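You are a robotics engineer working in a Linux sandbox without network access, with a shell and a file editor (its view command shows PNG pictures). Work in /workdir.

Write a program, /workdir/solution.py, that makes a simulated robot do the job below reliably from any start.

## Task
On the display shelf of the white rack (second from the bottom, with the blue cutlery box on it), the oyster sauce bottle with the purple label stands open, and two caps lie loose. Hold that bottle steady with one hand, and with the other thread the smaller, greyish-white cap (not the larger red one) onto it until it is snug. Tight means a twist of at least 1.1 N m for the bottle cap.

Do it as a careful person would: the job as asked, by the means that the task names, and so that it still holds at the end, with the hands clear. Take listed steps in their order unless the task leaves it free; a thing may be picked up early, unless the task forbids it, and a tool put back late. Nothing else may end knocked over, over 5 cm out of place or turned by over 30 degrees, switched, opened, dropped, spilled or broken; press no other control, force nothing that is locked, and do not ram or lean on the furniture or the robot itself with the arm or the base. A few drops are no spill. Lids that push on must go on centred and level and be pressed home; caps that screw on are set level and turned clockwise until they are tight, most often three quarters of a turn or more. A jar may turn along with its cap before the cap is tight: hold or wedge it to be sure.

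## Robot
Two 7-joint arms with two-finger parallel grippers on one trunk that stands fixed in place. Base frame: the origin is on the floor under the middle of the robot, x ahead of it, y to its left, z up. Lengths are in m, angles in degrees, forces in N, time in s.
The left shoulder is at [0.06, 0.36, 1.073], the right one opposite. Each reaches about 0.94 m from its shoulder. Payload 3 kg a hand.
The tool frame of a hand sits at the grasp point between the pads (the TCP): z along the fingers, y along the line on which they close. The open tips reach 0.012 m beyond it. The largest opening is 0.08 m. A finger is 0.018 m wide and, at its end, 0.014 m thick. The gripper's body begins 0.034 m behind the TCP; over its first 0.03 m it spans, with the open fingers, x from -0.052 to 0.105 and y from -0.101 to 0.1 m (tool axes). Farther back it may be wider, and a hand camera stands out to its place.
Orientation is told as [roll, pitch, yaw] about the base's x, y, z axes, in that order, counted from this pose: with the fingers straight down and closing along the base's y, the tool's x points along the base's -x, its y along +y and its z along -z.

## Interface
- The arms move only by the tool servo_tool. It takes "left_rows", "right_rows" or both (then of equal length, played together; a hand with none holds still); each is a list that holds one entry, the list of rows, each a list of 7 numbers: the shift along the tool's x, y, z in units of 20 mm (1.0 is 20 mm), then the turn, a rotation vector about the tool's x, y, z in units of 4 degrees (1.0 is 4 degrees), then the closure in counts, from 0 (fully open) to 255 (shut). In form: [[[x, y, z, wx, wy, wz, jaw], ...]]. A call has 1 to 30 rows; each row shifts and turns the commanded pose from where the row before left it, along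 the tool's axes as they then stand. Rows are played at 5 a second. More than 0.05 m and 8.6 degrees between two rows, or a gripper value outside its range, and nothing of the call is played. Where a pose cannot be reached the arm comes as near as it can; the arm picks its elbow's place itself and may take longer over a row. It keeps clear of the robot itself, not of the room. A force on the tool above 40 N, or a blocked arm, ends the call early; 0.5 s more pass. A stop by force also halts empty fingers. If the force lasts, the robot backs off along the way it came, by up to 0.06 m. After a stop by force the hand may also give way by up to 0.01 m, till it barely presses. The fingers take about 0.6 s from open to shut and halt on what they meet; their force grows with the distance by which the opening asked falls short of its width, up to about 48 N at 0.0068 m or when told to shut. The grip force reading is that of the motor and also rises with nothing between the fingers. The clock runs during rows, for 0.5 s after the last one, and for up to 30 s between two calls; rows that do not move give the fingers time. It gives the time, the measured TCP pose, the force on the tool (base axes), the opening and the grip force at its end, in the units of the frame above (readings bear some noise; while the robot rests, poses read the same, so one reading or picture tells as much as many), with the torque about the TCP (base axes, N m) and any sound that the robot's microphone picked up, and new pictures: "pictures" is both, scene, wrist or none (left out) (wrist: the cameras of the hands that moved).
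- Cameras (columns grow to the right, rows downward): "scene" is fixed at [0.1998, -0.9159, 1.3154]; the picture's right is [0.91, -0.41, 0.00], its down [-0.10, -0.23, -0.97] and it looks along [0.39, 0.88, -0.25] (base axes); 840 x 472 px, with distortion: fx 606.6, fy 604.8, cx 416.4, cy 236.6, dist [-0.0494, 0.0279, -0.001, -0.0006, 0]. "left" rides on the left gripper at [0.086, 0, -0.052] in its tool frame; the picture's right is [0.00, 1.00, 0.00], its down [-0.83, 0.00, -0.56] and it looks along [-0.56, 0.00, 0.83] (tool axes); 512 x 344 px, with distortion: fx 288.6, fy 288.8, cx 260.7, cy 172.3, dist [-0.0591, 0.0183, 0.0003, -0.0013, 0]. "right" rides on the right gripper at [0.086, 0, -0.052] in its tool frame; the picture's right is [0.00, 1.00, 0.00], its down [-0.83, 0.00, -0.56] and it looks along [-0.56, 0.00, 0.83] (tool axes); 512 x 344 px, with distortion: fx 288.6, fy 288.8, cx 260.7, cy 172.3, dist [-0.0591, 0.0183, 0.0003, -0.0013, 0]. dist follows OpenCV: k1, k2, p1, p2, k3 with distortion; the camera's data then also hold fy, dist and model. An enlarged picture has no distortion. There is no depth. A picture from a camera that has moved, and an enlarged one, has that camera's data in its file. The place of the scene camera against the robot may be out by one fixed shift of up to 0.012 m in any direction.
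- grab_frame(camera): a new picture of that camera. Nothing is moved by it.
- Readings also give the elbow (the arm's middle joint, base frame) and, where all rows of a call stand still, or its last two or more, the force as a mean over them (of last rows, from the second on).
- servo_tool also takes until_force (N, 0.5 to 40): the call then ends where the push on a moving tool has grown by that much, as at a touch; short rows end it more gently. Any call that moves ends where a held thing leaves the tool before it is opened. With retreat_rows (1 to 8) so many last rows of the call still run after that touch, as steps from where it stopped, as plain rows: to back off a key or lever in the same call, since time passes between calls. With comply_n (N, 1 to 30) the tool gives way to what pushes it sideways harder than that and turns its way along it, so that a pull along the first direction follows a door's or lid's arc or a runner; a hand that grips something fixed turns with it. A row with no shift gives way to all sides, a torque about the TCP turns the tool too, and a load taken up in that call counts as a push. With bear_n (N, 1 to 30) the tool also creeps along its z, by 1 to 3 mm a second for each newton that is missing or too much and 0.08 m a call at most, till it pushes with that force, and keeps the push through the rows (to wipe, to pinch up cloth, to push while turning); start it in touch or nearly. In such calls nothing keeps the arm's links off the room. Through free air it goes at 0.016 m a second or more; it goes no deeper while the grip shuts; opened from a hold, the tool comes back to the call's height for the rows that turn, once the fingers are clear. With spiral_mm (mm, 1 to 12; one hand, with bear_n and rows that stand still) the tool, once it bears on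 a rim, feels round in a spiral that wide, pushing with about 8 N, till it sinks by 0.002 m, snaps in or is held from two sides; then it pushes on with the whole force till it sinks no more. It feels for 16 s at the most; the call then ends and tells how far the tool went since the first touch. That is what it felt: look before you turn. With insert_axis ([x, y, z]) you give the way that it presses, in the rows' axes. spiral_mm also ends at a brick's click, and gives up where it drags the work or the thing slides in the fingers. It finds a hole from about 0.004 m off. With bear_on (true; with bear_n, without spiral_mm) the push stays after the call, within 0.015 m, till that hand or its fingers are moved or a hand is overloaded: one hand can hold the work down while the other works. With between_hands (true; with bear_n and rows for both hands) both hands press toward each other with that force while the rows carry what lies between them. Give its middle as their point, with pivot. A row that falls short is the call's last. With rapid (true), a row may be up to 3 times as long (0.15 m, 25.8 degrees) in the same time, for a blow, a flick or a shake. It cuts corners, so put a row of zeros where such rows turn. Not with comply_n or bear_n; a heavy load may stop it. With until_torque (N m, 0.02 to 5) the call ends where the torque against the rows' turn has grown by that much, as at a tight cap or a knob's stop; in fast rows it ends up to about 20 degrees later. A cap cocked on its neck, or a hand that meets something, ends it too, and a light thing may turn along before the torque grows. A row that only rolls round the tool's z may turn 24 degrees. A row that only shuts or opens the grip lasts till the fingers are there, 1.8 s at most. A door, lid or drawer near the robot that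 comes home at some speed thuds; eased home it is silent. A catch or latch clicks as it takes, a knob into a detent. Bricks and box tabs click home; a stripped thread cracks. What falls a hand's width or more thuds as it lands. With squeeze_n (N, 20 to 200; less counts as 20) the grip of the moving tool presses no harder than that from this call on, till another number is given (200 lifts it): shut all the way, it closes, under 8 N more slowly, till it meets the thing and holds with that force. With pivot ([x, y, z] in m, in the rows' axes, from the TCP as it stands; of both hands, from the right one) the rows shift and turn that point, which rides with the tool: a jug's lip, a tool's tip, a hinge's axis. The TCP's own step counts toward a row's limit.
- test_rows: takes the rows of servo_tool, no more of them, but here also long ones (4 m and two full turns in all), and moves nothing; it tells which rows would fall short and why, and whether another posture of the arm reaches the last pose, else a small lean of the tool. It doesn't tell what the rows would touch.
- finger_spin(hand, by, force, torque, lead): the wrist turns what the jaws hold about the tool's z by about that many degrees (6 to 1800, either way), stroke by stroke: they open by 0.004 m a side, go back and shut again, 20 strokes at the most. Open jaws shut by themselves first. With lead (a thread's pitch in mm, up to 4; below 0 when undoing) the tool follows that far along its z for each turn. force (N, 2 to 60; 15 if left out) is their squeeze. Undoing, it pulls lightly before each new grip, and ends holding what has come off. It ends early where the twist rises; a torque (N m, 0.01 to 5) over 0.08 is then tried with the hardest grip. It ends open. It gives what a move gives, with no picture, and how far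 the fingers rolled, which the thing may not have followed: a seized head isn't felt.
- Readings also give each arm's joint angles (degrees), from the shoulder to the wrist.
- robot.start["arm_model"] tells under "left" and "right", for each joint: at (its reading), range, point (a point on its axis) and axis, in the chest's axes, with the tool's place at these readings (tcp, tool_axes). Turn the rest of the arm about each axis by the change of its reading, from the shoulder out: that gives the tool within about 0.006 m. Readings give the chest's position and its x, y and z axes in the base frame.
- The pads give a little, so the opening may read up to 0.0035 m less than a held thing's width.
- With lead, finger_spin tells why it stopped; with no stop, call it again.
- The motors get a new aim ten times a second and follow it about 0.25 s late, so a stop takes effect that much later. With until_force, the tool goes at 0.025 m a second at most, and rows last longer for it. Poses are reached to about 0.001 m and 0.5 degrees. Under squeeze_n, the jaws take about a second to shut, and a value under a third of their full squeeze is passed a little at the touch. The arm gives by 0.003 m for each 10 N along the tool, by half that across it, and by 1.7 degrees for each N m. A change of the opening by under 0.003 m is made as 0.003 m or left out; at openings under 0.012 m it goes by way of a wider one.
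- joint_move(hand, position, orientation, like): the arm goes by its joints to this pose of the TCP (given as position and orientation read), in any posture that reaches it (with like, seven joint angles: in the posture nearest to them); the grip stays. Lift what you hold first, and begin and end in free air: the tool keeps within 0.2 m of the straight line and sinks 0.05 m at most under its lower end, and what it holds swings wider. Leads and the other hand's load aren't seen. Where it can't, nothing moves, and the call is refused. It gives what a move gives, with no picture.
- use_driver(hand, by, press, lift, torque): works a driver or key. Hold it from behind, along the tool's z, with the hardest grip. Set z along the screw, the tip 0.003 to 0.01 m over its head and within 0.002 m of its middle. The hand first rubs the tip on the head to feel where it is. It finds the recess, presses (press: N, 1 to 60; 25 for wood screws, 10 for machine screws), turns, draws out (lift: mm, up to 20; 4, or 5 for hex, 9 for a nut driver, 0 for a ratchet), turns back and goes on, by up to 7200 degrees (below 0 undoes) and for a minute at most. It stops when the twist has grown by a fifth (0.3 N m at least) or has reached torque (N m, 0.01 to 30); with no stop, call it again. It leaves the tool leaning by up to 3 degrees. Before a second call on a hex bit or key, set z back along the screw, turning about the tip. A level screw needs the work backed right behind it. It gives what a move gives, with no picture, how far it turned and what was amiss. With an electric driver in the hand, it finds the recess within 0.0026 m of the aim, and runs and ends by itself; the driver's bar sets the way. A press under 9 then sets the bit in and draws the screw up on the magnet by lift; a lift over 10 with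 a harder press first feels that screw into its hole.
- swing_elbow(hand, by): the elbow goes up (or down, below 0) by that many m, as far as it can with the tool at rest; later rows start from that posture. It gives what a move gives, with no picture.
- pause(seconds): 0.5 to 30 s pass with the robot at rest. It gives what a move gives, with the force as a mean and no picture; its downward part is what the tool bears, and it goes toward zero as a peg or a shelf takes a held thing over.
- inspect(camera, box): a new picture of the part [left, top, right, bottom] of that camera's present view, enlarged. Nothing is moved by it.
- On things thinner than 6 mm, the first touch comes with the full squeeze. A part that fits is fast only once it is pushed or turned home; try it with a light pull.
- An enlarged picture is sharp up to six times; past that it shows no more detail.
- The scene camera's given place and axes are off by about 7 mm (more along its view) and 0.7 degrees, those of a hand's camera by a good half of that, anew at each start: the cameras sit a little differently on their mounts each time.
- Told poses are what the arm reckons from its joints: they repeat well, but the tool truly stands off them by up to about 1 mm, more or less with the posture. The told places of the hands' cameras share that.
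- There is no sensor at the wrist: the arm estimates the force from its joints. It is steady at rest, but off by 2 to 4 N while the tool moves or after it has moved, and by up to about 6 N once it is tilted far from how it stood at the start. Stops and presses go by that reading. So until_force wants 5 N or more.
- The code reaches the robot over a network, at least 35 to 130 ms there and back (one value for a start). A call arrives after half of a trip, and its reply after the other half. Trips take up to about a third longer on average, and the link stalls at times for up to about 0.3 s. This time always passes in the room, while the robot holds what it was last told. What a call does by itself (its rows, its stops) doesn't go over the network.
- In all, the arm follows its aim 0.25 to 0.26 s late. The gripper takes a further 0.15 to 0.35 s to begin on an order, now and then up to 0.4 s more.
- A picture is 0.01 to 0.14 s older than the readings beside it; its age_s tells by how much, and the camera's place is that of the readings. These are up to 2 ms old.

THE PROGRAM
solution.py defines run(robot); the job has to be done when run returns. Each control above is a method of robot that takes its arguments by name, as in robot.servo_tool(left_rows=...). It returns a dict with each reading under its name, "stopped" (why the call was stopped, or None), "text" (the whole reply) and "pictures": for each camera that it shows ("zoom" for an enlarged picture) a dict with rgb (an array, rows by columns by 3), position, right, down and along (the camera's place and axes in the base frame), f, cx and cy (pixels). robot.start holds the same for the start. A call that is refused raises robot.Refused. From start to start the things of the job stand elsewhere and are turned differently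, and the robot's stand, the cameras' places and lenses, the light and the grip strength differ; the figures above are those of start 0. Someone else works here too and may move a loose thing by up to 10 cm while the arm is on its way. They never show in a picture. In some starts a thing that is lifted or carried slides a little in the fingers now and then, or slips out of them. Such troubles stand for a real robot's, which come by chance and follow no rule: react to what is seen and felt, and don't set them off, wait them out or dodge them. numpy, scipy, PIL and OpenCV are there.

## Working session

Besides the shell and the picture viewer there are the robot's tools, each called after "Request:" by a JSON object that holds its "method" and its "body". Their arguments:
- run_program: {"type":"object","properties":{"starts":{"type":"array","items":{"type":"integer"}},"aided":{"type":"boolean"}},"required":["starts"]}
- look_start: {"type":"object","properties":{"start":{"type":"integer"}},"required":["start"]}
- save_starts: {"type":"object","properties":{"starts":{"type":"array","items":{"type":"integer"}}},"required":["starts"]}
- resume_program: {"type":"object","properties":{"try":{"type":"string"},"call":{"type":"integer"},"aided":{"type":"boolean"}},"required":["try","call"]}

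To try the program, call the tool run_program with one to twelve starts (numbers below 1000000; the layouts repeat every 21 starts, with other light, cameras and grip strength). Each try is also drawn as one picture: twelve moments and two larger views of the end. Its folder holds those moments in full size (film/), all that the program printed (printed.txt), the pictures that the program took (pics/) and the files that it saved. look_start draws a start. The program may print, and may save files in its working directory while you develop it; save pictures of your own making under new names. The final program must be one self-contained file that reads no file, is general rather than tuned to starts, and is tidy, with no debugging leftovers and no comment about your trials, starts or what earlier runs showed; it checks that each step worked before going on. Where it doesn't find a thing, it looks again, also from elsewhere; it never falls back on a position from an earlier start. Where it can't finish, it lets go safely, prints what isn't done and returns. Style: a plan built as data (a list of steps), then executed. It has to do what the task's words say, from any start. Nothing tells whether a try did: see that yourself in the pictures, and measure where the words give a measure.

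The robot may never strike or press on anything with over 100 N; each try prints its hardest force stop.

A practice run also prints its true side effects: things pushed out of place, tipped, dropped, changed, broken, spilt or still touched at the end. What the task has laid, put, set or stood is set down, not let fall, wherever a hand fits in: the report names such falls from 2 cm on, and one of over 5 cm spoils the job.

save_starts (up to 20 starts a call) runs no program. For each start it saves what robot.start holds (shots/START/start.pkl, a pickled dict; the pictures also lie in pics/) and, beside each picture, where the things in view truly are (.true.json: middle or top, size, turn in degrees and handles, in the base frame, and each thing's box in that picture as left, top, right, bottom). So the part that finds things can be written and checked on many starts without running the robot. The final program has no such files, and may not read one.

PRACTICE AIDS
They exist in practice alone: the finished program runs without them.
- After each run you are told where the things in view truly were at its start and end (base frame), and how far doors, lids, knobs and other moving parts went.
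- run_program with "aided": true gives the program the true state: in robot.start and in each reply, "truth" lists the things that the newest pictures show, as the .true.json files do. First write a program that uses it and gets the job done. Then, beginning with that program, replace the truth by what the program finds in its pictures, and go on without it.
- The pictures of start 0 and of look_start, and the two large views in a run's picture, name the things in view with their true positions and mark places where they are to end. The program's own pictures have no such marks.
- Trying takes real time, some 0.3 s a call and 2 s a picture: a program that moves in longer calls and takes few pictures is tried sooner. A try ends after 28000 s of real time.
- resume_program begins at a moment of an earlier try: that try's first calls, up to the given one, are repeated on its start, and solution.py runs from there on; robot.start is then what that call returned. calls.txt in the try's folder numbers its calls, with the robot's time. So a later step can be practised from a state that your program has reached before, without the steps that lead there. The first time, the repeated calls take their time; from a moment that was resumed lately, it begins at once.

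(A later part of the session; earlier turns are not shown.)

View /workdir/dev/m.png

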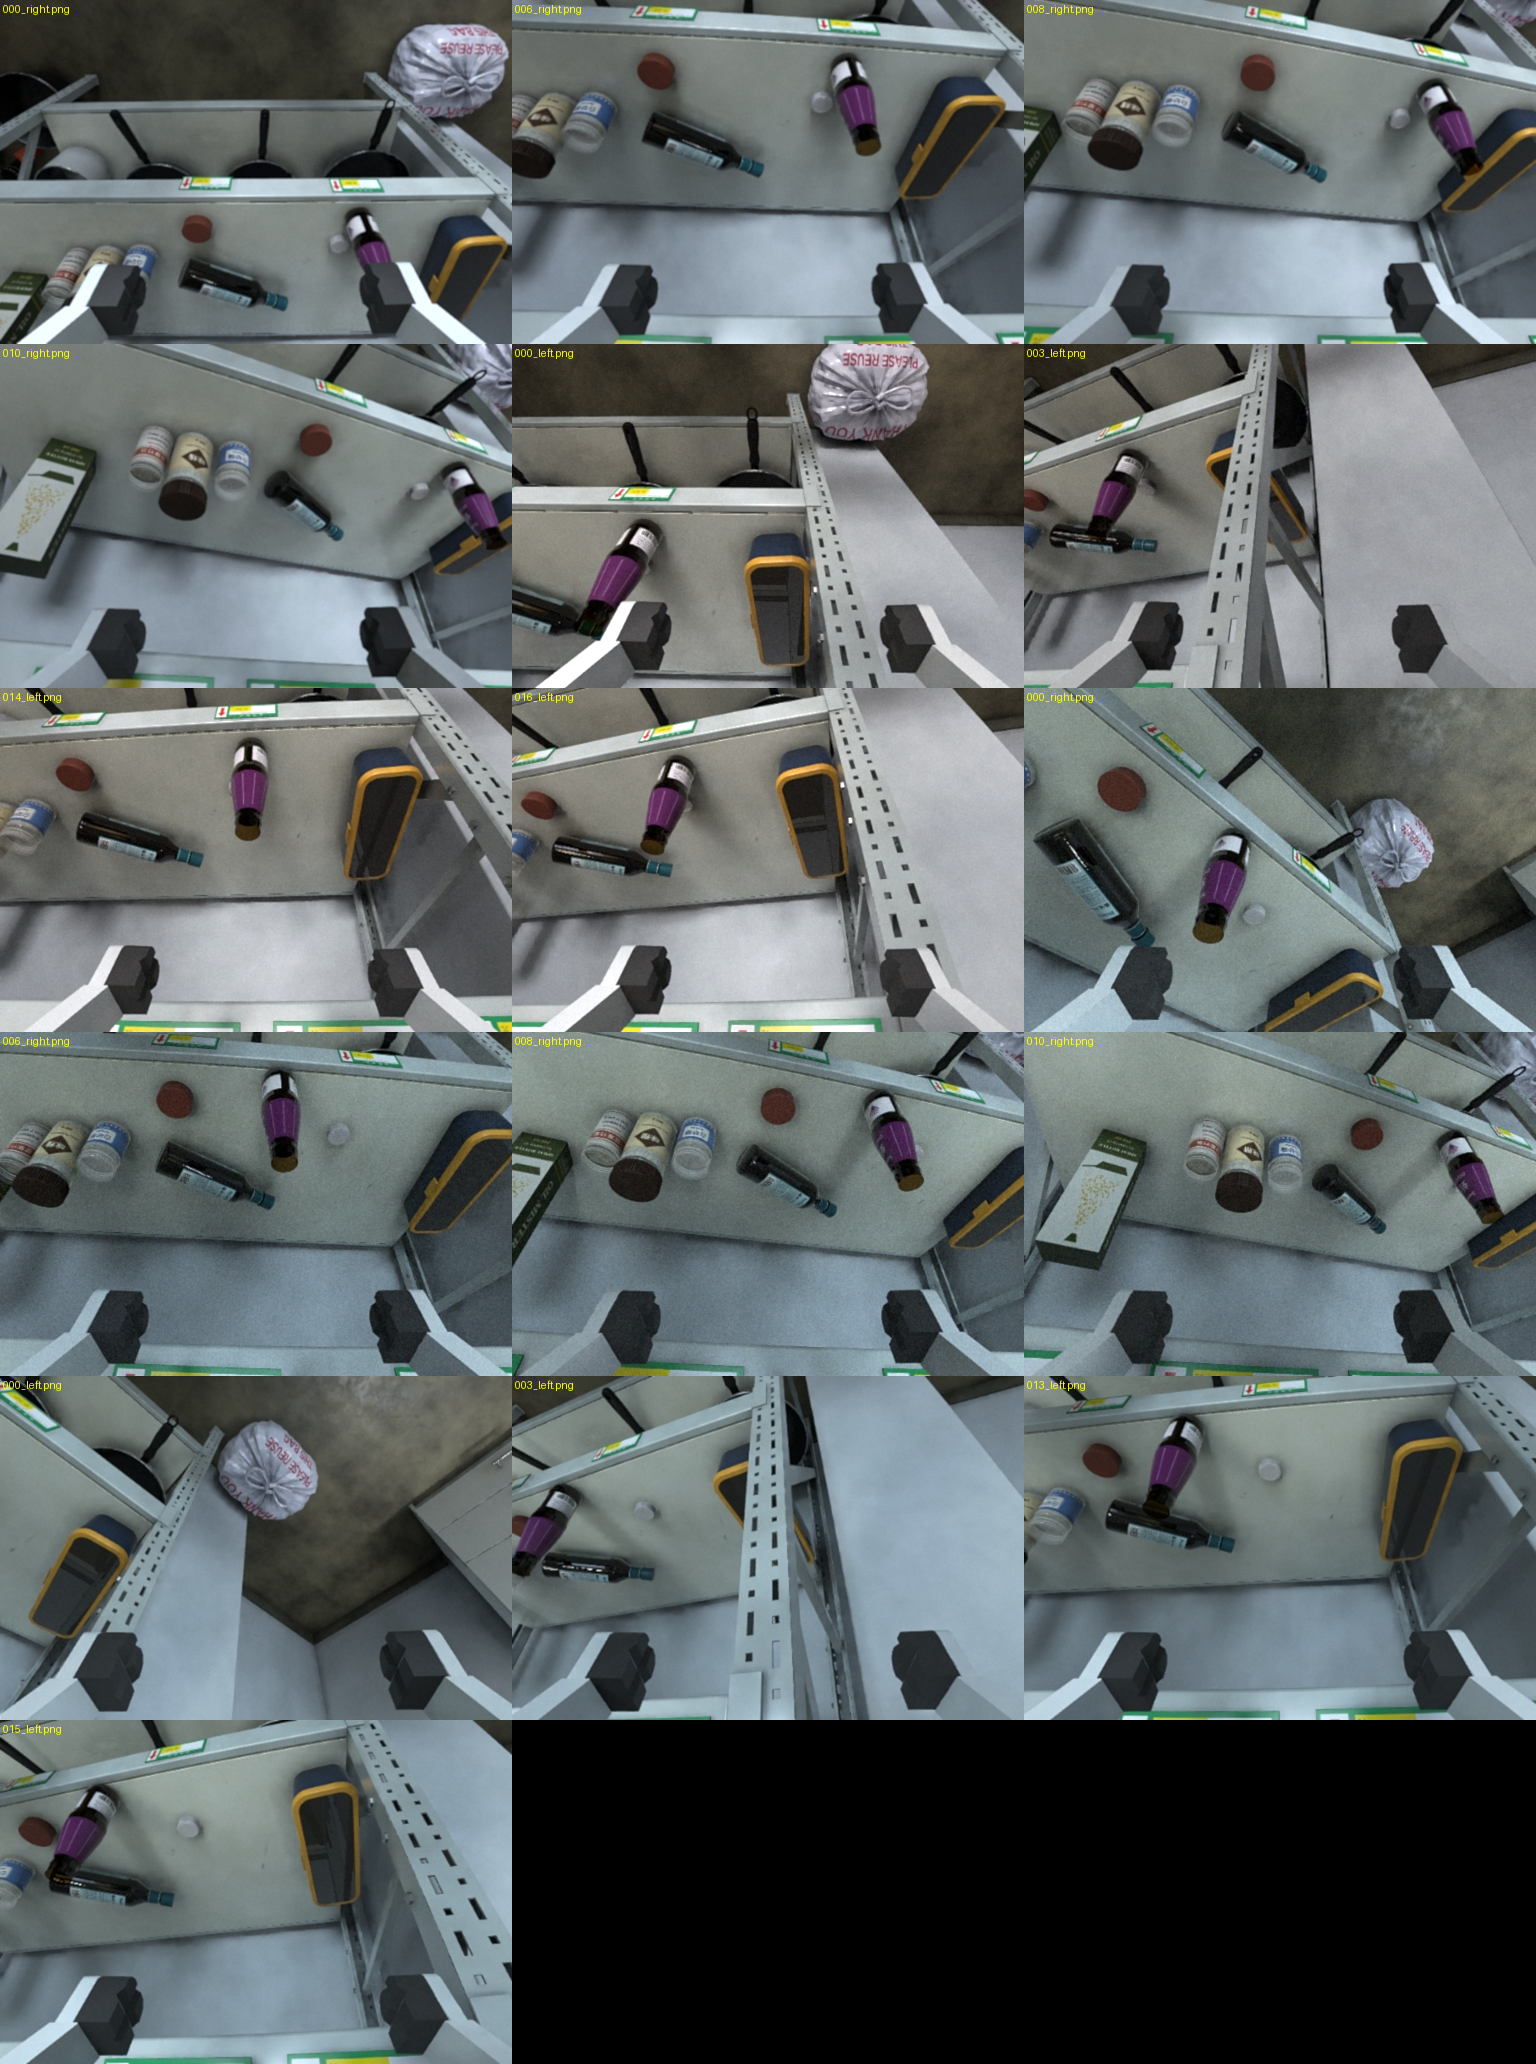

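Request:
{"method": "run_program", "body": {"starts": [22,24,25,26,27,28,29,30,31,32], "aided": true}}

```text
start 22: the program ran to its end; ended at 15 s after 14 calls; force stops 0; side effects: none; picture: runs/015_start22/film.png
truly, at the start (base frame, m): oyster sauce bottle middle [0.801, 0.036, 0.89], turned 138.0 degrees; magnetic price tag middle [0.547, -0.154, 1.215], turned -90.0 degrees; magnetic price tag middle [0.547, 0.132, 1.215], turned -90.0 degrees; magnetic price tag middle [0.547, 0.25, 1.215], turned -90.0 degrees; magnetic price tag middle [0.547, 0.014, 1.215], turned -90.0 degrees; sugar jar middle [0.638, -0.341, 1.283], turned -88.0 degrees; dark soy sauce bottle middle [0.638, 0.134, 1.357], turned -89.0 degrees; light soy sauce bottle middle [0.635, 0.246, 1.357], turned -77.0 degrees; msg seasoning jar middle [0.633, -0.458, 1.307], turned -85.0 degrees; dark soy sauce bottle middle [0.745, 0.129, 1.357], turned -92.0 degrees; light soy sauce bottle middle [0.746, 0.253, 1.357], turned -93.0 degrees; jar lid middle [0.633, -0.458, 1.368], turned -85.0 degrees; magnetic price tag middle [0.547, -0.576, 1.215], turned -90.0 degrees; jar lid middle [0.62, -0.25, 0.81], turned -90.0 degrees; jar lid middle [0.7, -0.376, 0.888], turned -92.0 degrees; jar lid middle [0.708, -0.449, 0.932], turned -104.0 degrees
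truly, at the end (base frame, m): oyster sauce bottle middle [0.801, 0.036, 0.89], turned 138.0 degrees; magnetic price tag middle [0.547, -0.458, 1.215], turned -90.0 degrees; magnetic price tag middle [0.547, -0.34, 1.215], turned -90.0 degrees; magnetic price tag middle [0.547, -0.576, 1.215], turned -90.0 degrees; magnetic price tag middle [0.547, 0.25, 1.215], turned -90.0 degrees; msg seasoning jar middle [0.633, -0.458, 1.307], turned -85.0 degrees; sugar jar middle [0.638, -0.341, 1.283], turned -88.0 degrees; jar lid middle [0.638, -0.341, 1.324], turned -88.0 degrees; bamboo salt jar middle [0.633, -0.573, 1.29], turned -77.0 degrees; jar lid middle [0.633, -0.458, 1.368], turned -85.0 degrees; jar lid middle [0.633, -0.573, 1.336], turned -77.0 degrees; magnetic price tag middle [0.547, -0.154, 1.215], turned -90.0 degrees; light soy sauce bottle middle [0.635, 0.246, 1.357], turned -77.0 degrees; oyster sauce bottle middle [0.633, -0.221, 1.326], turned -89.0 degrees; magnetic price tag middle [0.547, 0.132, 1.215], turned -90.0 degrees; msg seasoning jar middle [0.742, -0.46, 1.307], turned -91.0 degrees
left 0.42 sc 1.77 -0.1 -0.0 72 [  5. -42. -14. 142.  -2.  63. -25.] 2
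right -0.08 sc 1.75 -0.1 -0.0 72 [ 24. -25.  13. 129.  -5.  60.  35.] 2
right -0.25 sc 1.76 -0.1 -0.0 72 [ 15. -40.   1. 142.  -1.  60.   5.] 2
right -0.42 sc 1.77 -0.1 0.0 72 [  5. -42. -14. 142.  -2.  63. -25.] 2
left 0.08 sc 1.75 -0.1 0.0 72 [  0. -29.  33. 129.   8.  60.  25.] 2
left 0.25 sc 1.76 -0.1 0.0 72 [ -3. -41.  15. 141.  12.  61.  -5.] 2
left 0.42 sc 1.77 -0.1 -0.0 72 [-13. -40.   0. 141.  10.  64. -35.] 2
t 15.4

start 24: the program ran to its end; ended at 17 s after 15 calls; force stops 0; side effects: none; picture: runs/015_start24/film.png
truly, at the start (base frame, m): oyster sauce bottle middle [0.896, -0.035, 0.89], turned 60.0 degrees; magnetic price tag middle [0.697, -0.49, 1.215], turned -90.0 degrees; magnetic price tag middle [0.697, -0.018, 1.215], turned -90.0 degrees; light soy sauce bottle middle [0.785, 0.096, 1.357], turned -77.0 degrees; oyster sauce bottle middle [0.783, -0.371, 1.326], turned -89.0 degrees; sugar jar middle [0.788, -0.491, 1.283], turned -88.0 degrees; oyster sauce bottle middle [0.786, -0.258, 1.326], turned -100.0 degrees; jar lid middle [0.788, -0.491, 1.324], turned -88.0 degrees; dark soy sauce bottle middle [0.788, -0.016, 1.357], turned -89.0 degrees; light soy sauce bottle middle [0.896, 0.103, 1.357], turned -93.0 degrees; bottle cap middle [0.783, -0.371, 1.413], turned -89.0 degrees; bottle cap middle [0.785, 0.096, 1.47], turned -77.0 degrees; rice vinegar bottle middle [0.784, -0.14, 1.357], turned -77.0 degrees; msg seasoning jar middle [0.783, -0.608, 1.307], turned -85.0 degrees; jar lid middle [0.77, -0.4, 0.81], turned -90.0 degrees; bottle cap middle [0.786, -0.258, 1.413], turned -100.0 degrees
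truly, at the end (base frame, m): oyster sauce bottle middle [0.896, -0.035, 0.89], turned 60.0 degrees; magnetic price tag middle [0.697, -0.49, 1.215], turned -90.0 degrees; magnetic price tag middle [0.697, -0.304, 1.215], turned -90.0 degrees; magnetic price tag middle [0.697, -0.608, 1.215], turned -90.0 degrees; sugar jar middle [0.788, -0.491, 1.283], turned -88.0 degrees; oyster sauce bottle middle [0.783, -0.371, 1.326], turned -89.0 degrees; jar lid middle [0.788, -0.491, 1.324], turned -88.0 degrees; oyster sauce bottle middle [0.786, -0.258, 1.326], turned -100.0 degrees; msg seasoning jar middle [0.783, -0.608, 1.307], turned -85.0 degrees; bottle cap middle [0.783, -0.371, 1.413], turned -89.0 degrees; magnetic price tag middle [0.697, -0.136, 1.215], turned -90.0 degrees; jar lid middle [0.783, -0.608, 1.368], turned -85.0 degrees; sugar jar middle [0.898, -0.488, 1.283], turned -90.0 degrees; bottle cap middle [0.786, -0.258, 1.413], turned -100.0 degrees; magnetic price tag middle [0.697, 0.1, 1.215], turned -90.0 degrees; jar lid middle [0.898, -0.488, 1.324], turned -90.0 degrees
left 0.42 sc 1.77 -0.1 -0.0 72 [ 22. -15. -28. 119.   1.  58. -25.] 2
right -0.08 sc 1.75 -0.1 -0.0 72 [-39.  -6.  66. 107.  -2.  59.  25.] 2
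right -0.25 sc 1.62 -0.1 -0.0 72 [-46. -22.  50. 119.  22.  59. -15.] 2
right -0.42 sc 1.77 -0.1 0.0 72 [-64. -21.  48. 118.  29.  64. -45.] 2
left 0.08 sc 1.75 -0.1 0.04 72 [ 50.  -6. -23. 111. -10.  58.  25.] 2
left 0.25 sc 1.76 -0.1 0.0 72 [ 35. -14. -21. 119.  -7.  56.   5.] 2
left 0.42 sc 1.77 -0.1 -0.0 72 [ 22. -15. -28. 119.   1.  58. -25.] 2
t 17.1

start 25: the program ran to its end; ended at 18 s after 15 calls; force stops 0; side effects: none; picture: runs/015_start25/film.png
truly, at the start (base frame, m): oyster sauce bottle middle [0.696, -0.163, 0.89], turned -74.0 degrees; magnetic price tag middle [0.597, -0.154, 1.215], turned -90.0 degrees; magnetic price tag middle [0.597, -0.34, 1.215], turned -90.0 degrees; oyster sauce bottle middle [0.683, -0.221, 1.326], turned -89.0 degrees; magnetic price tag middle [0.597, -0.458, 1.215], turned -90.0 degrees; rice vinegar bottle middle [0.684, 0.01, 1.357], turned -77.0 degrees; sugar jar middle [0.689, -0.341, 1.283], turned -88.0 degrees; oyster sauce bottle middle [0.686, -0.108, 1.326], turned -100.0 degrees; dark soy sauce bottle middle [0.795, 0.129, 1.357], turned -92.0 degrees; msg seasoning jar middle [0.683, -0.458, 1.307], turned -85.0 degrees; rice vinegar bottle middle [0.792, 0.011, 1.357], turned -87.0 degrees; sugar jar middle [0.798, -0.338, 1.283], turned -90.0 degrees; magnetic price tag middle [0.597, 0.052, 0.772], turned -90.0 degrees; oyster sauce bottle middle [0.795, -0.104, 1.326], turned -90.0 degrees; jar lid middle [0.67, -0.25, 0.81], turned -90.0 degrees; magnetic price tag middle [0.597, -0.232, 0.762], turned -90.0 degrees
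truly, at the end (base frame, m): oyster sauce bottle middle [0.696, -0.163, 0.89], turned -74.0 degrees; magnetic price tag middle [0.597, -0.458, 1.215], turned -90.0 degrees; magnetic price tag middle [0.597, -0.34, 1.215], turned -90.0 degrees; magnetic price tag middle [0.597, 0.25, 1.215], turned -90.0 degrees; magnetic price tag middle [0.597, -0.154, 1.215], turned -90.0 degrees; light soy sauce bottle middle [0.685, 0.246, 1.357], turned -77.0 degrees; magnetic price tag middle [0.597, 0.132, 1.215], turned -90.0 degrees; dark soy sauce bottle middle [0.688, 0.135, 1.357], turned -89.0 degrees; jar lid middle [0.758, -0.449, 0.932], turned -104.0 degrees; jar lid middle [0.75, -0.376, 0.888], turned -92.0 degrees; magnetic price tag middle [0.597, 0.014, 1.215], turned -90.0 degrees; msg seasoning jar middle [0.758, -0.449, 0.871], turned -104.0 degrees; sugar jar middle [0.75, -0.376, 0.847], turned -92.0 degrees
truly, parts that move: display cutlery box lid turns from 0 (shut) to 110 (open) degrees: -0 at the start, -0 to -0 on the way, -0 at the end
left 0.42 sc 1.77 -0.1 -0.0 72 [  8. -33. -15. 135.  -1.  60. -25.] 2
right -0.08 sc 1.75 -0.1 -0.0 72 [ 31. -17.   4. 123.  -9.  59.  35.] 2
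right -0.25 sc 1.76 -0.1 -0.0 72 [ 39. -33. -20. 135. -16.  59.  15.] 2
right -0.42 sc 1.77 -0.1 0.0 72 [ 27. -37. -30. 135. -13.  61. -15.] 2
left 0.08 sc 1.75 -0.1 0.0 72 [ 30. -17.   5. 123.  -9.  59.  35.] 2
left 0.25 sc 1.76 -0.1 0.0 72 [ 17. -31.  -2. 136.  -3.  58.   5.] 2
left 0.42 sc 1.77 -0.1 -0.0 72 [  8. -33. -15. 135.  -1.  60. -25.] 2
t 17.8

start 26: the program ran to its end; ended at 18 s after 15 calls; force stops 0; side effects: none; picture: runs/015_start26/film.png
truly, at the start (base frame, m): oyster sauce bottle middle [0.859, -0.056, 0.89], turned 44.0 degrees; magnetic price tag middle [0.647, -0.254, 1.215], turned -90.0 degrees; oyster sauce bottle middle [0.736, -0.208, 1.326], turned -100.0 degrees; rice vinegar bottle middle [0.734, -0.09, 1.357], turned -77.0 degrees; oyster sauce bottle middle [0.733, -0.321, 1.326], turned -89.0 degrees; magnetic price tag middle [0.647, -0.048, 0.772], turned -90.0 degrees; oyster sauce bottle middle [0.845, -0.204, 1.326], turned -90.0 degrees; magnetic price tag middle [0.647, -0.332, 0.762], turned -90.0 degrees; jar lid middle [0.72, -0.35, 0.81], turned -90.0 degrees
truly, at the end (base frame, m): oyster sauce bottle middle [0.859, -0.056, 0.89], turned 44.0 degrees; magnetic price tag middle [0.647, -0.44, 1.215], turned -90.0 degrees; magnetic price tag middle [0.647, -0.558, 1.215], turned -90.0 degrees; magnetic price tag middle [0.647, -0.254, 1.215], turned -90.0 degrees; oyster sauce bottle middle [0.733, -0.321, 1.326], turned -89.0 degrees; magnetic price tag middle [0.647, 0.15, 1.215], turned -90.0 degrees; oyster sauce bottle middle [0.736, -0.208, 1.326], turned -100.0 degrees; magnetic price tag middle [0.647, -0.086, 1.215], turned -90.0 degrees; light soy sauce bottle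 middle [0.735, 0.146, 1.357], turned -77.0 degrees; oyster sauce bottle middle [0.845, -0.204, 1.326], turned -90.0 degrees; jar lid middle [0.808, -0.549, 0.932], turned -104.0 degrees; rice vinegar bottle middle [0.734, -0.09, 1.357], turned -77.0 degrees; jar lid middle [0.8, -0.476, 0.888], turned -92.0 degrees; magnetic price tag middle [0.647, 0.032, 1.215], turned -90.0 degrees; light soy sauce bottle middle [0.846, 0.153, 1.357], turned -93.0 degrees; jar lid middle [0.72, -0.35, 0.81], turned -90.0 degrees
truly, parts that move: display cutlery box lid turns from 0 (shut) to 110 (open) degrees: -0 at the start, -0 to -0 on the way, -0 at the end
left 0.42 sc 1.77 -0.1 -0.0 72 [ 12. -24. -19. 128.  -0.  58. -25.] 2
right -0.08 sc 1.75 -0.1 -0.0 72 [-11. -13.  40. 116.   1.  58.  25.] 2
right -0.25 sc 1.76 -0.1 -0.0 72 [ -7. -23.  18. 128.   9.  56.  -5.] 2
right -0.42 sc 1.77 -0.1 0.0 72 [-17. -23.   7. 128.  13.  60. -35.] 2
left 0.08 sc 1.75 -0.1 0.0 72 [ 46. -11. -13. 116. -13.  59.  35.] 2
left 0.25 sc 1.76 -0.1 0.0 72 [ 48. -26. -30. 128. -18.  58.  15.] 2
left 0.42 sc 1.77 -0.1 -0.0 72 [ 35. -30. -37. 128. -13.  60. -15.] 2
t 18.0

start 27: the program ran to its end; ended at 14 s after 14 calls; force stops 0; side effects: none; picture: runs/015_start27/film.png
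truly, at the start (base frame, m): oyster sauce bottle middle [0.516, 0.001, 0.89], turned 158.0 degrees; magnetic price tag middle [0.447, 0.232, 1.215], turned -90.0 degrees; magnetic price tag middle [0.447, -0.054, 1.215], turned -90.0 degrees; magnetic price tag middle [0.447, 0.114, 1.215], turned -90.0 degrees; magnetic price tag middle [0.447, 0.35, 1.215], turned -90.0 degrees; oyster sauce bottle middle [0.533, -0.121, 1.326], turned -89.0 degrees; sugar jar middle [0.539, -0.241, 1.283], turned -88.0 degrees; dark soy sauce bottle middle [0.538, 0.235, 1.357], turned -89.0 degrees; jar lid middle [0.539, -0.241, 1.324], turned -88.0 degrees; light soy sauce bottle middle [0.535, 0.346, 1.357], turned -77.0 degrees; msg seasoning jar middle [0.533, -0.358, 1.307], turned -85.0 degrees; dark soy sauce bottle middle [0.645, 0.229, 1.357], turned -92.0 degrees; magnetic price tag middle [0.447, -0.476, 1.215], turned -90.0 degrees; rice vinegar bottle middle [0.642, 0.111, 1.357], turned -87.0 degrees; jar lid middle [0.533, -0.358, 1.368], turned -85.0 degrees; jar lid middle [0.52, -0.15, 0.81], turned -90.0 degrees
truly, at the end (base frame, m): oyster sauce bottle middle [0.516, 0.001, 0.89], turned 158.0 degrees; magnetic price tag middle [0.447, -0.476, 1.215], turned -90.0 degrees; magnetic price tag middle [0.447, -0.358, 1.215], turned -90.0 degrees; magnetic price tag middle [0.447, 0.35, 1.215], turned -90.0 degrees; magnetic price tag middle [0.447, -0.24, 1.215], turned -90.0 degrees; magnetic price tag middle [0.447, 0.232, 1.215], turned -90.0 degrees; bamboo salt jar middle [0.533, -0.473, 1.29], turned -77.0 degrees; msg seasoning jar middle [0.533, -0.358, 1.307], turned -85.0 degrees; light soy sauce bottle middle [0.535, 0.346, 1.357], turned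 -77.0 degrees; jar lid middle [0.533, -0.473, 1.336], turned -77.0 degrees; jar lid middle [0.533, -0.358, 1.368], turned -85.0 degrees; sugar jar middle [0.539, -0.241, 1.283], turned -88.0 degrees; dark soy sauce bottle middle [0.538, 0.235, 1.357], turned -89.0 degrees; jar lid middle [0.539, -0.241, 1.324], turned -88.0 degrees; msg seasoning jar middle [0.643, -0.36, 1.307], turned -91.0 degrees; magnetic price tag middle [0.447, 0.114, 1.215], turned -90.0 degrees
left 0.42 sc 1.62 -0.1 -0.0 72 [ 14. -66. -20. 151. -14.  75. -15.] 2
right -0.08 sc 1.71 -0.1 -0.0 72 [ 20. -42.  23. 139.   5.  65.  35.] 2
right -0.25 sc 1.56 -0.1 -0.0 72 [ 12. -61.   7. 152.   5.  70.   5.] 2
right -0.42 sc 1.57 -0.1 0.0 72 [  0. -63. -12. 152.  -4.  74. -25.] 2
left 0.08 sc 1.75 -0.1 0.0 72 [ 21. -41.  23. 139.   5.  65.  35.] 2
left 0.25 sc 1.58 -0.1 0.0 72 [ 13. -60.   7. 152.   5.  70.   5.] 2
left 0.42 sc 1.59 -0.1 -0.0 72 [  1. -62. -12. 152.  -3.  74. -25.] 2
t 13.9

start 28: the program ran to its end; ended at 18 s after 14 calls; force stops 0; side effects: none; picture: runs/015_start28/film.png
truly, at the start (base frame, m): oyster sauce bottle middle [0.784, -0.048, 0.89], turned -159.0 degrees; magnetic price tag middle [0.697, 0.1, 1.215], turned -90.0 degrees; magnetic price tag middle [0.697, -0.304, 1.215], turned -90.0 degrees; magnetic price tag middle [0.697, -0.49, 1.215], turned -90.0 degrees; magnetic price tag middle [0.697, -0.018, 1.215], turned -90.0 degrees; magnetic price tag middle [0.697, -0.136, 1.215], turned -90.0 degrees; oyster sauce bottle middle [0.783, -0.371, 1.326], turned -89.0 degrees; oyster sauce bottle middle [0.786, -0.258, 1.326], turned -100.0 degrees; light soy sauce bottle middle [0.785, 0.096, 1.357], turned -77.0 degrees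; oyster sauce bottle middle [0.895, -0.254, 1.326], turned -90.0 degrees; jar lid middle [0.77, -0.4, 0.81], turned -90.0 degrees; display cutlery box lid middle [0.886, 0.126, 0.868], turned to -0.0 degrees (shut 0.0, open 110.0); magnetic price tag middle [0.697, -0.382, 0.762], turned -90.0 degrees
truly, at the end (base frame, m): oyster sauce bottle middle [0.784, -0.048, 0.89], turned -159.0 degrees; magnetic price tag middle [0.697, -0.49, 1.215], turned -90.0 degrees; magnetic price tag middle [0.697, -0.304, 1.215], turned -90.0 degrees; oyster sauce bottle middle [0.783, -0.371, 1.326], turned -89.0 degrees; oyster sauce bottle middle [0.786, -0.258, 1.326], turned -100.0 degrees; magnetic price tag middle [0.697, -0.136, 1.215], turned -90.0 degrees; magnetic price tag middle [0.697, 0.1, 1.215], turned -90.0 degrees; oyster sauce bottle middle [0.895, -0.254, 1.326], turned -90.0 degrees; rice vinegar bottle middle [0.784, -0.14, 1.357], turned -77.0 degrees; light soy sauce bottle middle [0.785, 0.096, 1.357], turned -77.0 degrees; magnetic price tag middle [0.697, -0.018, 1.215], turned -90.0 degrees; jar lid middle [0.858, -0.599, 0.932], turned -104.0 degrees; jar lid middle [0.85, -0.526, 0.888], turned -92.0 degrees; jar lid middle [0.77, -0.4, 0.81], turned -90.0 degrees; rice vinegar bottle middle [0.892, -0.139, 1.357], turned -87.0 degrees
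truly, parts that move: display cutlery box lid turns from 0 (shut) to 110 (open) degrees: -0 at the start, -0 to -0 on the way, -0 at the end
left 0.42 sc 1.77 -0.1 -0.0 72 [ 21. -16. -27. 120.   0.  58. -25.] 2
right -0.08 sc 2.19 -0.14 -0.0 72 [-15. -11.  43. 114.   0.  58.  25.] 2
right -0.25 sc 1.76 -0.1 -0.0 72 [-14. -14.  24. 119.   8.  56.  -5.] 2
right -0.42 sc 1.77 -0.1 0.0 72 [-26. -14.  16. 119.  15.  59. -35.] 2
left 0.08 sc 1.75 -0.1 0.04 72 [ 44.  -6. -18. 111. -10.  58.  25.] 2
left 0.25 sc 1.76 -0.1 0.0 72 [ 33. -14. -19. 120.  -7.  56.   5.] 2
left 0.42 sc 1.77 -0.1 -0.0 72 [ 21. -16. -27. 120.   0.  58. -25.] 2
t 18.1

start 29: the program ran to its end; ended at 16 s after 14 calls; force stops 0; side effects: none; picture: runs/015_start29/film.png
truly, at the start (base frame, m): oyster sauce bottle middle [0.954, 0.135, 0.89], turned -125.0 degrees; magnetic price tag middle [0.597, 0.3, 1.215], turned -90.0 degrees; magnetic price tag middle [0.597, -0.104, 1.215], turned -90.0 degrees; magnetic price tag middle [0.597, -0.29, 1.215], turned -90.0 degrees; light soy sauce bottle middle [0.685, 0.296, 1.357], turned -77.0 degrees; oyster sauce bottle middle [0.683, -0.171, 1.326], turned -89.0 degrees; magnetic price tag middle [0.597, 0.064, 1.215], turned -90.0 degrees; oyster sauce bottle middle [0.686, -0.058, 1.326], turned -100.0 degrees; sugar jar middle [0.689, -0.291, 1.283], turned -88.0 degrees; jar lid middle [0.689, -0.291, 1.324], turned -88.0 degrees; light soy sauce bottle middle [0.796, 0.303, 1.357], turned -93.0 degrees; rice vinegar bottle middle [0.684, 0.06, 1.357], turned -77.0 degrees; msg seasoning jar middle [0.683, -0.408, 1.307], turned -85.0 degrees; dark soy sauce bottle middle [0.795, 0.179, 1.357], turned -92.0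 degrees; sugar jar middle [0.798, -0.288, 1.283], turned -90.0 degrees; jar lid middle [0.67, -0.2, 0.81], turned -90.0 degrees
truly, at the end (base frame, m): oyster sauce bottle middle [0.954, 0.135, 0.89], turned -125.0 degrees; magnetic price tag middle [0.597, -0.408, 1.215], turned -90.0 degrees; magnetic price tag middle [0.597, -0.526, 1.215], turned -90.0 degrees; magnetic price tag middle [0.597, 0.3, 1.215], turned -90.0 degrees; magnetic price tag middle [0.597, -0.29, 1.215], turned -90.0 degrees; msg seasoning jar middle [0.683, -0.408, 1.307], turned -85.0 degrees; bamboo salt jar middle [0.683, -0.523, 1.29], turned -77.0 degrees; sugar jar middle [0.689, -0.291, 1.283], turned -88.0 degrees; magnetic price tag middle [0.597, 0.182, 1.215], turned -90.0 degrees; jar lid middle [0.689, -0.291, 1.324], turned -88.0 degrees; msg seasoning jar middle [0.793, -0.41, 1.307], turned -91.0 degrees; bamboo salt jar middle [0.794, -0.529, 1.29], turned -83.0 degrees; oyster sauce bottle middle [0.683, -0.171, 1.326], turned -89.0 degrees; magnetic price tag middle [0.597, -0.104, 1.215], turned -90.0 degrees; sugar jar middle [0.798, -0.288, 1.283], turned -90.0 degrees; spray bottle box middle [0.7, -0.67, 1.352], turned -87.0 degrees
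left 0.42 sc 1.77 -0.1 -0.0 72 [  8. -33. -16. 135.  -1.  60. -25.] 2
right -0.08 sc 1.75 -0.1 -0.0 72 [ 31. -16.   4. 122.  -9.  59.  35.] 2
right -0.25 sc 1.76 -0.1 -0.0 72 [ 18. -30.  -3. 135.  -3.  57.   5.] 2
right -0.42 sc 1.77 -0.1 0.0 72 [  8. -32. -15. 135.  -1.  60. -25.] 2
left 0.08 sc 1.75 -0.1 0.0 72 [ -4. -21.  34. 123.   4.  59.  25.] 2
left 0.25 sc 1.76 -0.1 0.0 72 [ -5. -32.  15. 135.  10.  58.  -5.] 2
left 0.42 sc 1.77 -0.1 -0.0 72 [-14. -31.   2. 135.  12.  61. -35.] 2
t 16.2

start 30: the program ran to its end; ended at 16 s after 14 calls; force stops 0; side effects: none; picture: runs/015_start30/film.png
truly, at the start (base frame, m): oyster sauce bottle middle [0.868, -0.533, 0.89], turned 93.0 degrees; magnetic price tag middle [0.359, -0.556, 1.215], turned -135.0 degrees; magnetic price tag middle [0.49, -0.425, 1.215], turned -135.0 degrees; magnetic price tag middle [0.275, -0.64, 1.215], turned -135.0 degrees; sugar jar middle [0.423, -0.622, 1.283], turned -133.0 degrees; oyster sauce bottle middle [0.504, -0.533, 1.326], turned -134.0 degrees; jar lid middle [0.423, -0.622, 1.324], turned -133.0 degrees; magnetic price tag middle [0.609, -0.306, 1.215], turned -135.0 degrees; oyster sauce bottle middle [0.586, -0.455, 1.326], turned -145.0 degrees; msg seasoning jar middle [0.336, -0.7, 1.307], turned -130.0 degrees; jar lid middle [0.336, -0.7, 1.368], turned -130.0 degrees; sugar jar middle [0.502, -0.698, 1.283], turned -135.0 degrees; rice vinegar bottle middle [0.668, -0.37, 1.357], turned -122.0 degrees; magnetic price tag middle [0.692, -0.223, 1.215], turned -135.0 degrees; jar lid middle [0.502, -0.698, 1.324], turned -135.0 degrees; bamboo salt jar middle [0.254, -0.782, 1.29], turned -122.0 degrees
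truly, at the end (base frame, m): oyster sauce bottle middle [0.868, -0.533, 0.89], turned 93.0 degrees; magnetic price tag middle [0.776, -0.139, 1.215], turned -135.0 degrees; magnetic price tag middle [0.192, -0.723, 1.215], turned -135.0 degrees; magnetic price tag middle [0.692, -0.223, 1.215], turned -135.0 degrees; magnetic price tag middle [0.275, -0.64, 1.215], turned -135.0 degrees; bamboo salt jar middle [0.254, -0.782, 1.29], turned -122.0 degrees; magnetic price tag middle [0.609, -0.306, 1.215], turned -135.0 degrees; light soy sauce bottle middle [0.836, -0.204, 1.357], turned -122.0 degrees; jar lid middle [0.254, -0.782, 1.336], turned -122.0 degrees; msg seasoning jar middle [0.336, -0.7, 1.307], turned -130.0 degrees; spray bottle box middle [0.163, -0.898, 1.352], turned -132.0 degrees; magnetic price tag middle [0.359, -0.556, 1.215], turned -135.0 degrees; jar lid middle [0.336, -0.7, 1.368], turned -130.0 degrees; bamboo salt jar middle [0.329, -0.865, 1.29], turned -128.0 degrees; light soy sauce bottle middle [0.919, -0.277, 1.357], turned -138.0 degrees; jar lid middle [0.329, -0.865, 1.336], turned -128.0 degrees
left 0.42 sc 1.47 -0.1 -0.0 72 [ 42.  32. -14.  59.  18.  74. -35.] 2
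right -0.08 sc 1.50 -0.1 -0.0 72 [ -7. -64.  -2. 153. -12.  76.  35.] 2
right -0.25 sc 1.11 -0.1 -0.0 72 [-20. -78. -20. 155. -21.  84.   5.] 2
right -0.42 sc 1.08 -0.1 0.0 72 [-29. -72. -39. 143. -30.  85. -25.] 2
left 0.08 sc 1.13 -0.1 0.0 72 [60. 37.  4. 52. -7. 74. 15.] 2
left 0.25 sc 1.76 -0.1 0.0 72 [37. 28. 16. 67. -6. 68. -5.] 2
left 0.42 sc 1.49 -0.1 -0.0 72 [ 17.  34.  27.  60.  -7.  73. -25.] 2
t 15.7

start 31: the program ran to its end; ended at 14 s after 14 calls; force stops 0; side effects: none; picture: runs/015_start31/film.png
truly, at the start (base frame, m): oyster sauce bottle middle [0.819, 0.035, 0.89], turned -105.0 degrees; magnetic price tag middle [0.497, -0.204, 1.215], turned -90.0 degrees; magnetic price tag middle [0.497, 0.2, 1.215], turned -90.0 degrees; magnetic price tag middle [0.497, 0.082, 1.215], turned -90.0 degrees; oyster sauce bottle middle [0.583, -0.271, 1.326], turned -89.0 degrees; oyster sauce bottle middle [0.586, -0.158, 1.326], turned -100.0 degrees; magnetic price tag middle [0.497, -0.036, 1.215], turned -90.0 degrees; magnetic price tag middle [0.497, -0.39, 1.215], turned -90.0 degrees; light soy sauce bottle middle [0.585, 0.196, 1.357], turned -77.0 degrees; sugar jar middle [0.588, -0.391, 1.283], turned -88.0 degrees; dark soy sauce bottle middle [0.588, 0.084, 1.357], turned -89.0 degrees; rice vinegar bottle middle [0.584, -0.04, 1.357], turned -77.0 degrees; oyster sauce bottle middle [0.695, -0.154, 1.326], turned -90.0 degrees; light soy sauce bottle middle [0.696, 0.203, 1.357], turned -93.0 degrees; display cutlery box lid middle [0.686, 0.225, 0.868], turned to -0.0 degrees (shut 0.0, open 110.0); cutlery box middle [0.686, 0.226, 0.831], turned -86.0 degrees
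truly, at the end (base frame, m): oyster sauce bottle middle [0.819, 0.035, 0.89], turned -105.0 degrees; magnetic price tag middle [0.497, -0.39, 1.215], turned -90.0 degrees; magnetic price tag middle [0.497, -0.508, 1.215], turned -90.0 degrees; magnetic price tag middle [0.497, 0.2, 1.215], turned -90.0 degrees; light soy sauce bottle middle [0.585, 0.196, 1.357], turned -77.0 degrees; magnetic price tag middle [0.497, 0.082, 1.215], turned -90.0 degrees; jar lid middle [0.658, -0.499, 0.932], turned -104.0 degrees; magnetic price tag middle [0.497, -0.036, 1.215], turned -90.0 degrees; jar lid middle [0.65, -0.426, 0.888], turned -92.0 degrees; dark soy sauce bottle middle [0.588, 0.084, 1.357], turned -89.0 degrees; jar lid middle [0.57, -0.3, 0.81], turned -90.0 degrees; msg seasoning jar middle [0.658, -0.499, 0.871], turned -104.0 degrees; sugar jar middle [0.65, -0.426, 0.847], turned -92.0 degrees
truly, parts that move: display cutlery box lid turns from 0 (shut) to 110 (open) degrees: -0 at the start, -0 to -0 on the way, -0 at the end
left 0.42 sc 1.77 -0.1 -0.0 72 [  3. -52. -13. 147.  -2.  68. -25.] 2
right -0.08 sc 1.75 -0.1 -0.0 72 [ 22. -33.  18. 135.  -0.  62.  35.] 2
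right -0.25 sc 1.76 -0.1 -0.0 72 [ 13. -50.   4. 147.   2.  64.   5.] 2
right -0.42 sc 1.77 -0.1 0.0 72 [  3. -52. -13. 147.  -2.  68. -25.] 2
left 0.08 sc 1.69 -0.1 0.0 72 [  3. -38.  32. 134.  12.  63.  25.] 2
left 0.25 sc 1.76 -0.1 0.0 72 [ -1. -52.  15. 147.  13.  66.  -5.] 2
left 0.42 sc 1.77 -0.1 -0.0 72 [-12. -50.  -2. 147.   9.  68. -35.] 2
t 14.3

start 32: the program ran to its end; ended at 15 s after 14 calls; force stops 0; side effects: none; picture: runs/015_start32/film.png
truly, at the start (base frame, m): oyster sauce bottle middle [0.858, 0.086, 0.89], turned 126.0 degrees; magnetic price tag middle [0.697, 0.2, 1.215], turned -90.0 degrees; magnetic price tag middle [0.697, -0.204, 1.215], turned -90.0 degrees; magnetic price tag middle [0.697, -0.036, 1.215], turned -90.0 degrees; magnetic price tag middle [0.697, 0.082, 1.215], turned -90.0 degrees; light soy sauce bottle middle [0.785, 0.196, 1.357], turned -77.0 degrees; magnetic price tag middle [0.697, -0.39, 1.215], turned -90.0 degrees; oyster sauce bottle middle [0.786, -0.158, 1.326], turned -100.0 degrees; rice vinegar bottle middle [0.784, -0.04, 1.357], turned -77.0 degrees; oyster sauce bottle middle [0.783, -0.271, 1.326], turned -89.0 degrees; dark soy sauce bottle middle [0.788, 0.085, 1.357], turned -89.0 degrees; bottle cap middle [0.785, 0.196, 1.47], turned -77.0 degrees; bottle cap middle [0.786, -0.158, 1.413], turned -100.0 degrees; magnetic price tag middle [0.697, 0.002, 0.772], turned -90.0 degrees; sugar jar middle [0.789, -0.391, 1.283], turned -88.0 degrees; light soy sauce bottle middle [0.896, 0.203, 1.357], turned -93.0 degrees
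truly, at the end (base frame, m): oyster sauce bottle middle [0.858, 0.086, 0.89], turned 126.0 degrees; magnetic price tag middle [0.697, -0.39, 1.215], turned -90.0 degrees; magnetic price tag middle [0.697, -0.508, 1.215], turned -90.0 degrees; sugar jar middle [0.789, -0.391, 1.283], turned -88.0 degrees; msg seasoning jar middle [0.783, -0.508, 1.307], turned -85.0 degrees; magnetic price tag middle [0.697, -0.626, 1.215], turned -90.0 degrees; jar lid middle [0.789, -0.391, 1.324], turned -88.0 degrees; magnetic price tag middle [0.697, 0.2, 1.215], turned -90.0 degrees; oyster sauce bottle middle [0.783, -0.271, 1.326], turned -89.0 degrees; jar lid middle [0.783, -0.508, 1.368], turned -85.0 degrees; bamboo salt jar middle [0.783, -0.623, 1.29], turned -77.0 degrees; jar lid middle [0.783, -0.623, 1.336], turned -77.0 degrees; sugar jar middle [0.898, -0.388, 1.283], turned -90.0 degrees; light soy sauce bottle middle [0.785, 0.196, 1.357], turned -77.0 degrees; bottle cap middle [0.783, -0.271, 1.413], turned -89.0 degrees; msg seasoning jar middle [0.893, -0.51, 1.307], turned -91.0 degrees
left 0.42 sc 1.77 -0.1 -0.0 72 [ 21. -16. -27. 120.   1.  58. -25.] 2
right -0.08 sc 1.92 -0.1 -0.04 66 [ 18.  -9.   7. 117.  -9.  50.  25.] 2
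right -0.25 sc 1.76 -0.1 -0.0 72 [ 33. -14. -19. 120.  -6.  56.   5.] 2
right -0.42 sc 1.77 -0.1 0.0 72 [ 21. -16. -27. 120.   1.  58. -25.] 2
left 0.08 sc 1.75 -0.1 0.04 72 [ 44.  -6. -17. 112. -10.  58.  25.] 2
left 0.25 sc 1.76 -0.1 0.0 72 [ 33. -14. -19. 120.  -7.  56.   5.] 2
left 0.42 sc 1.77 -0.1 -0.0 72 [ 21. -16. -27. 120.   1.  58. -25.] 2
t 15.1
```

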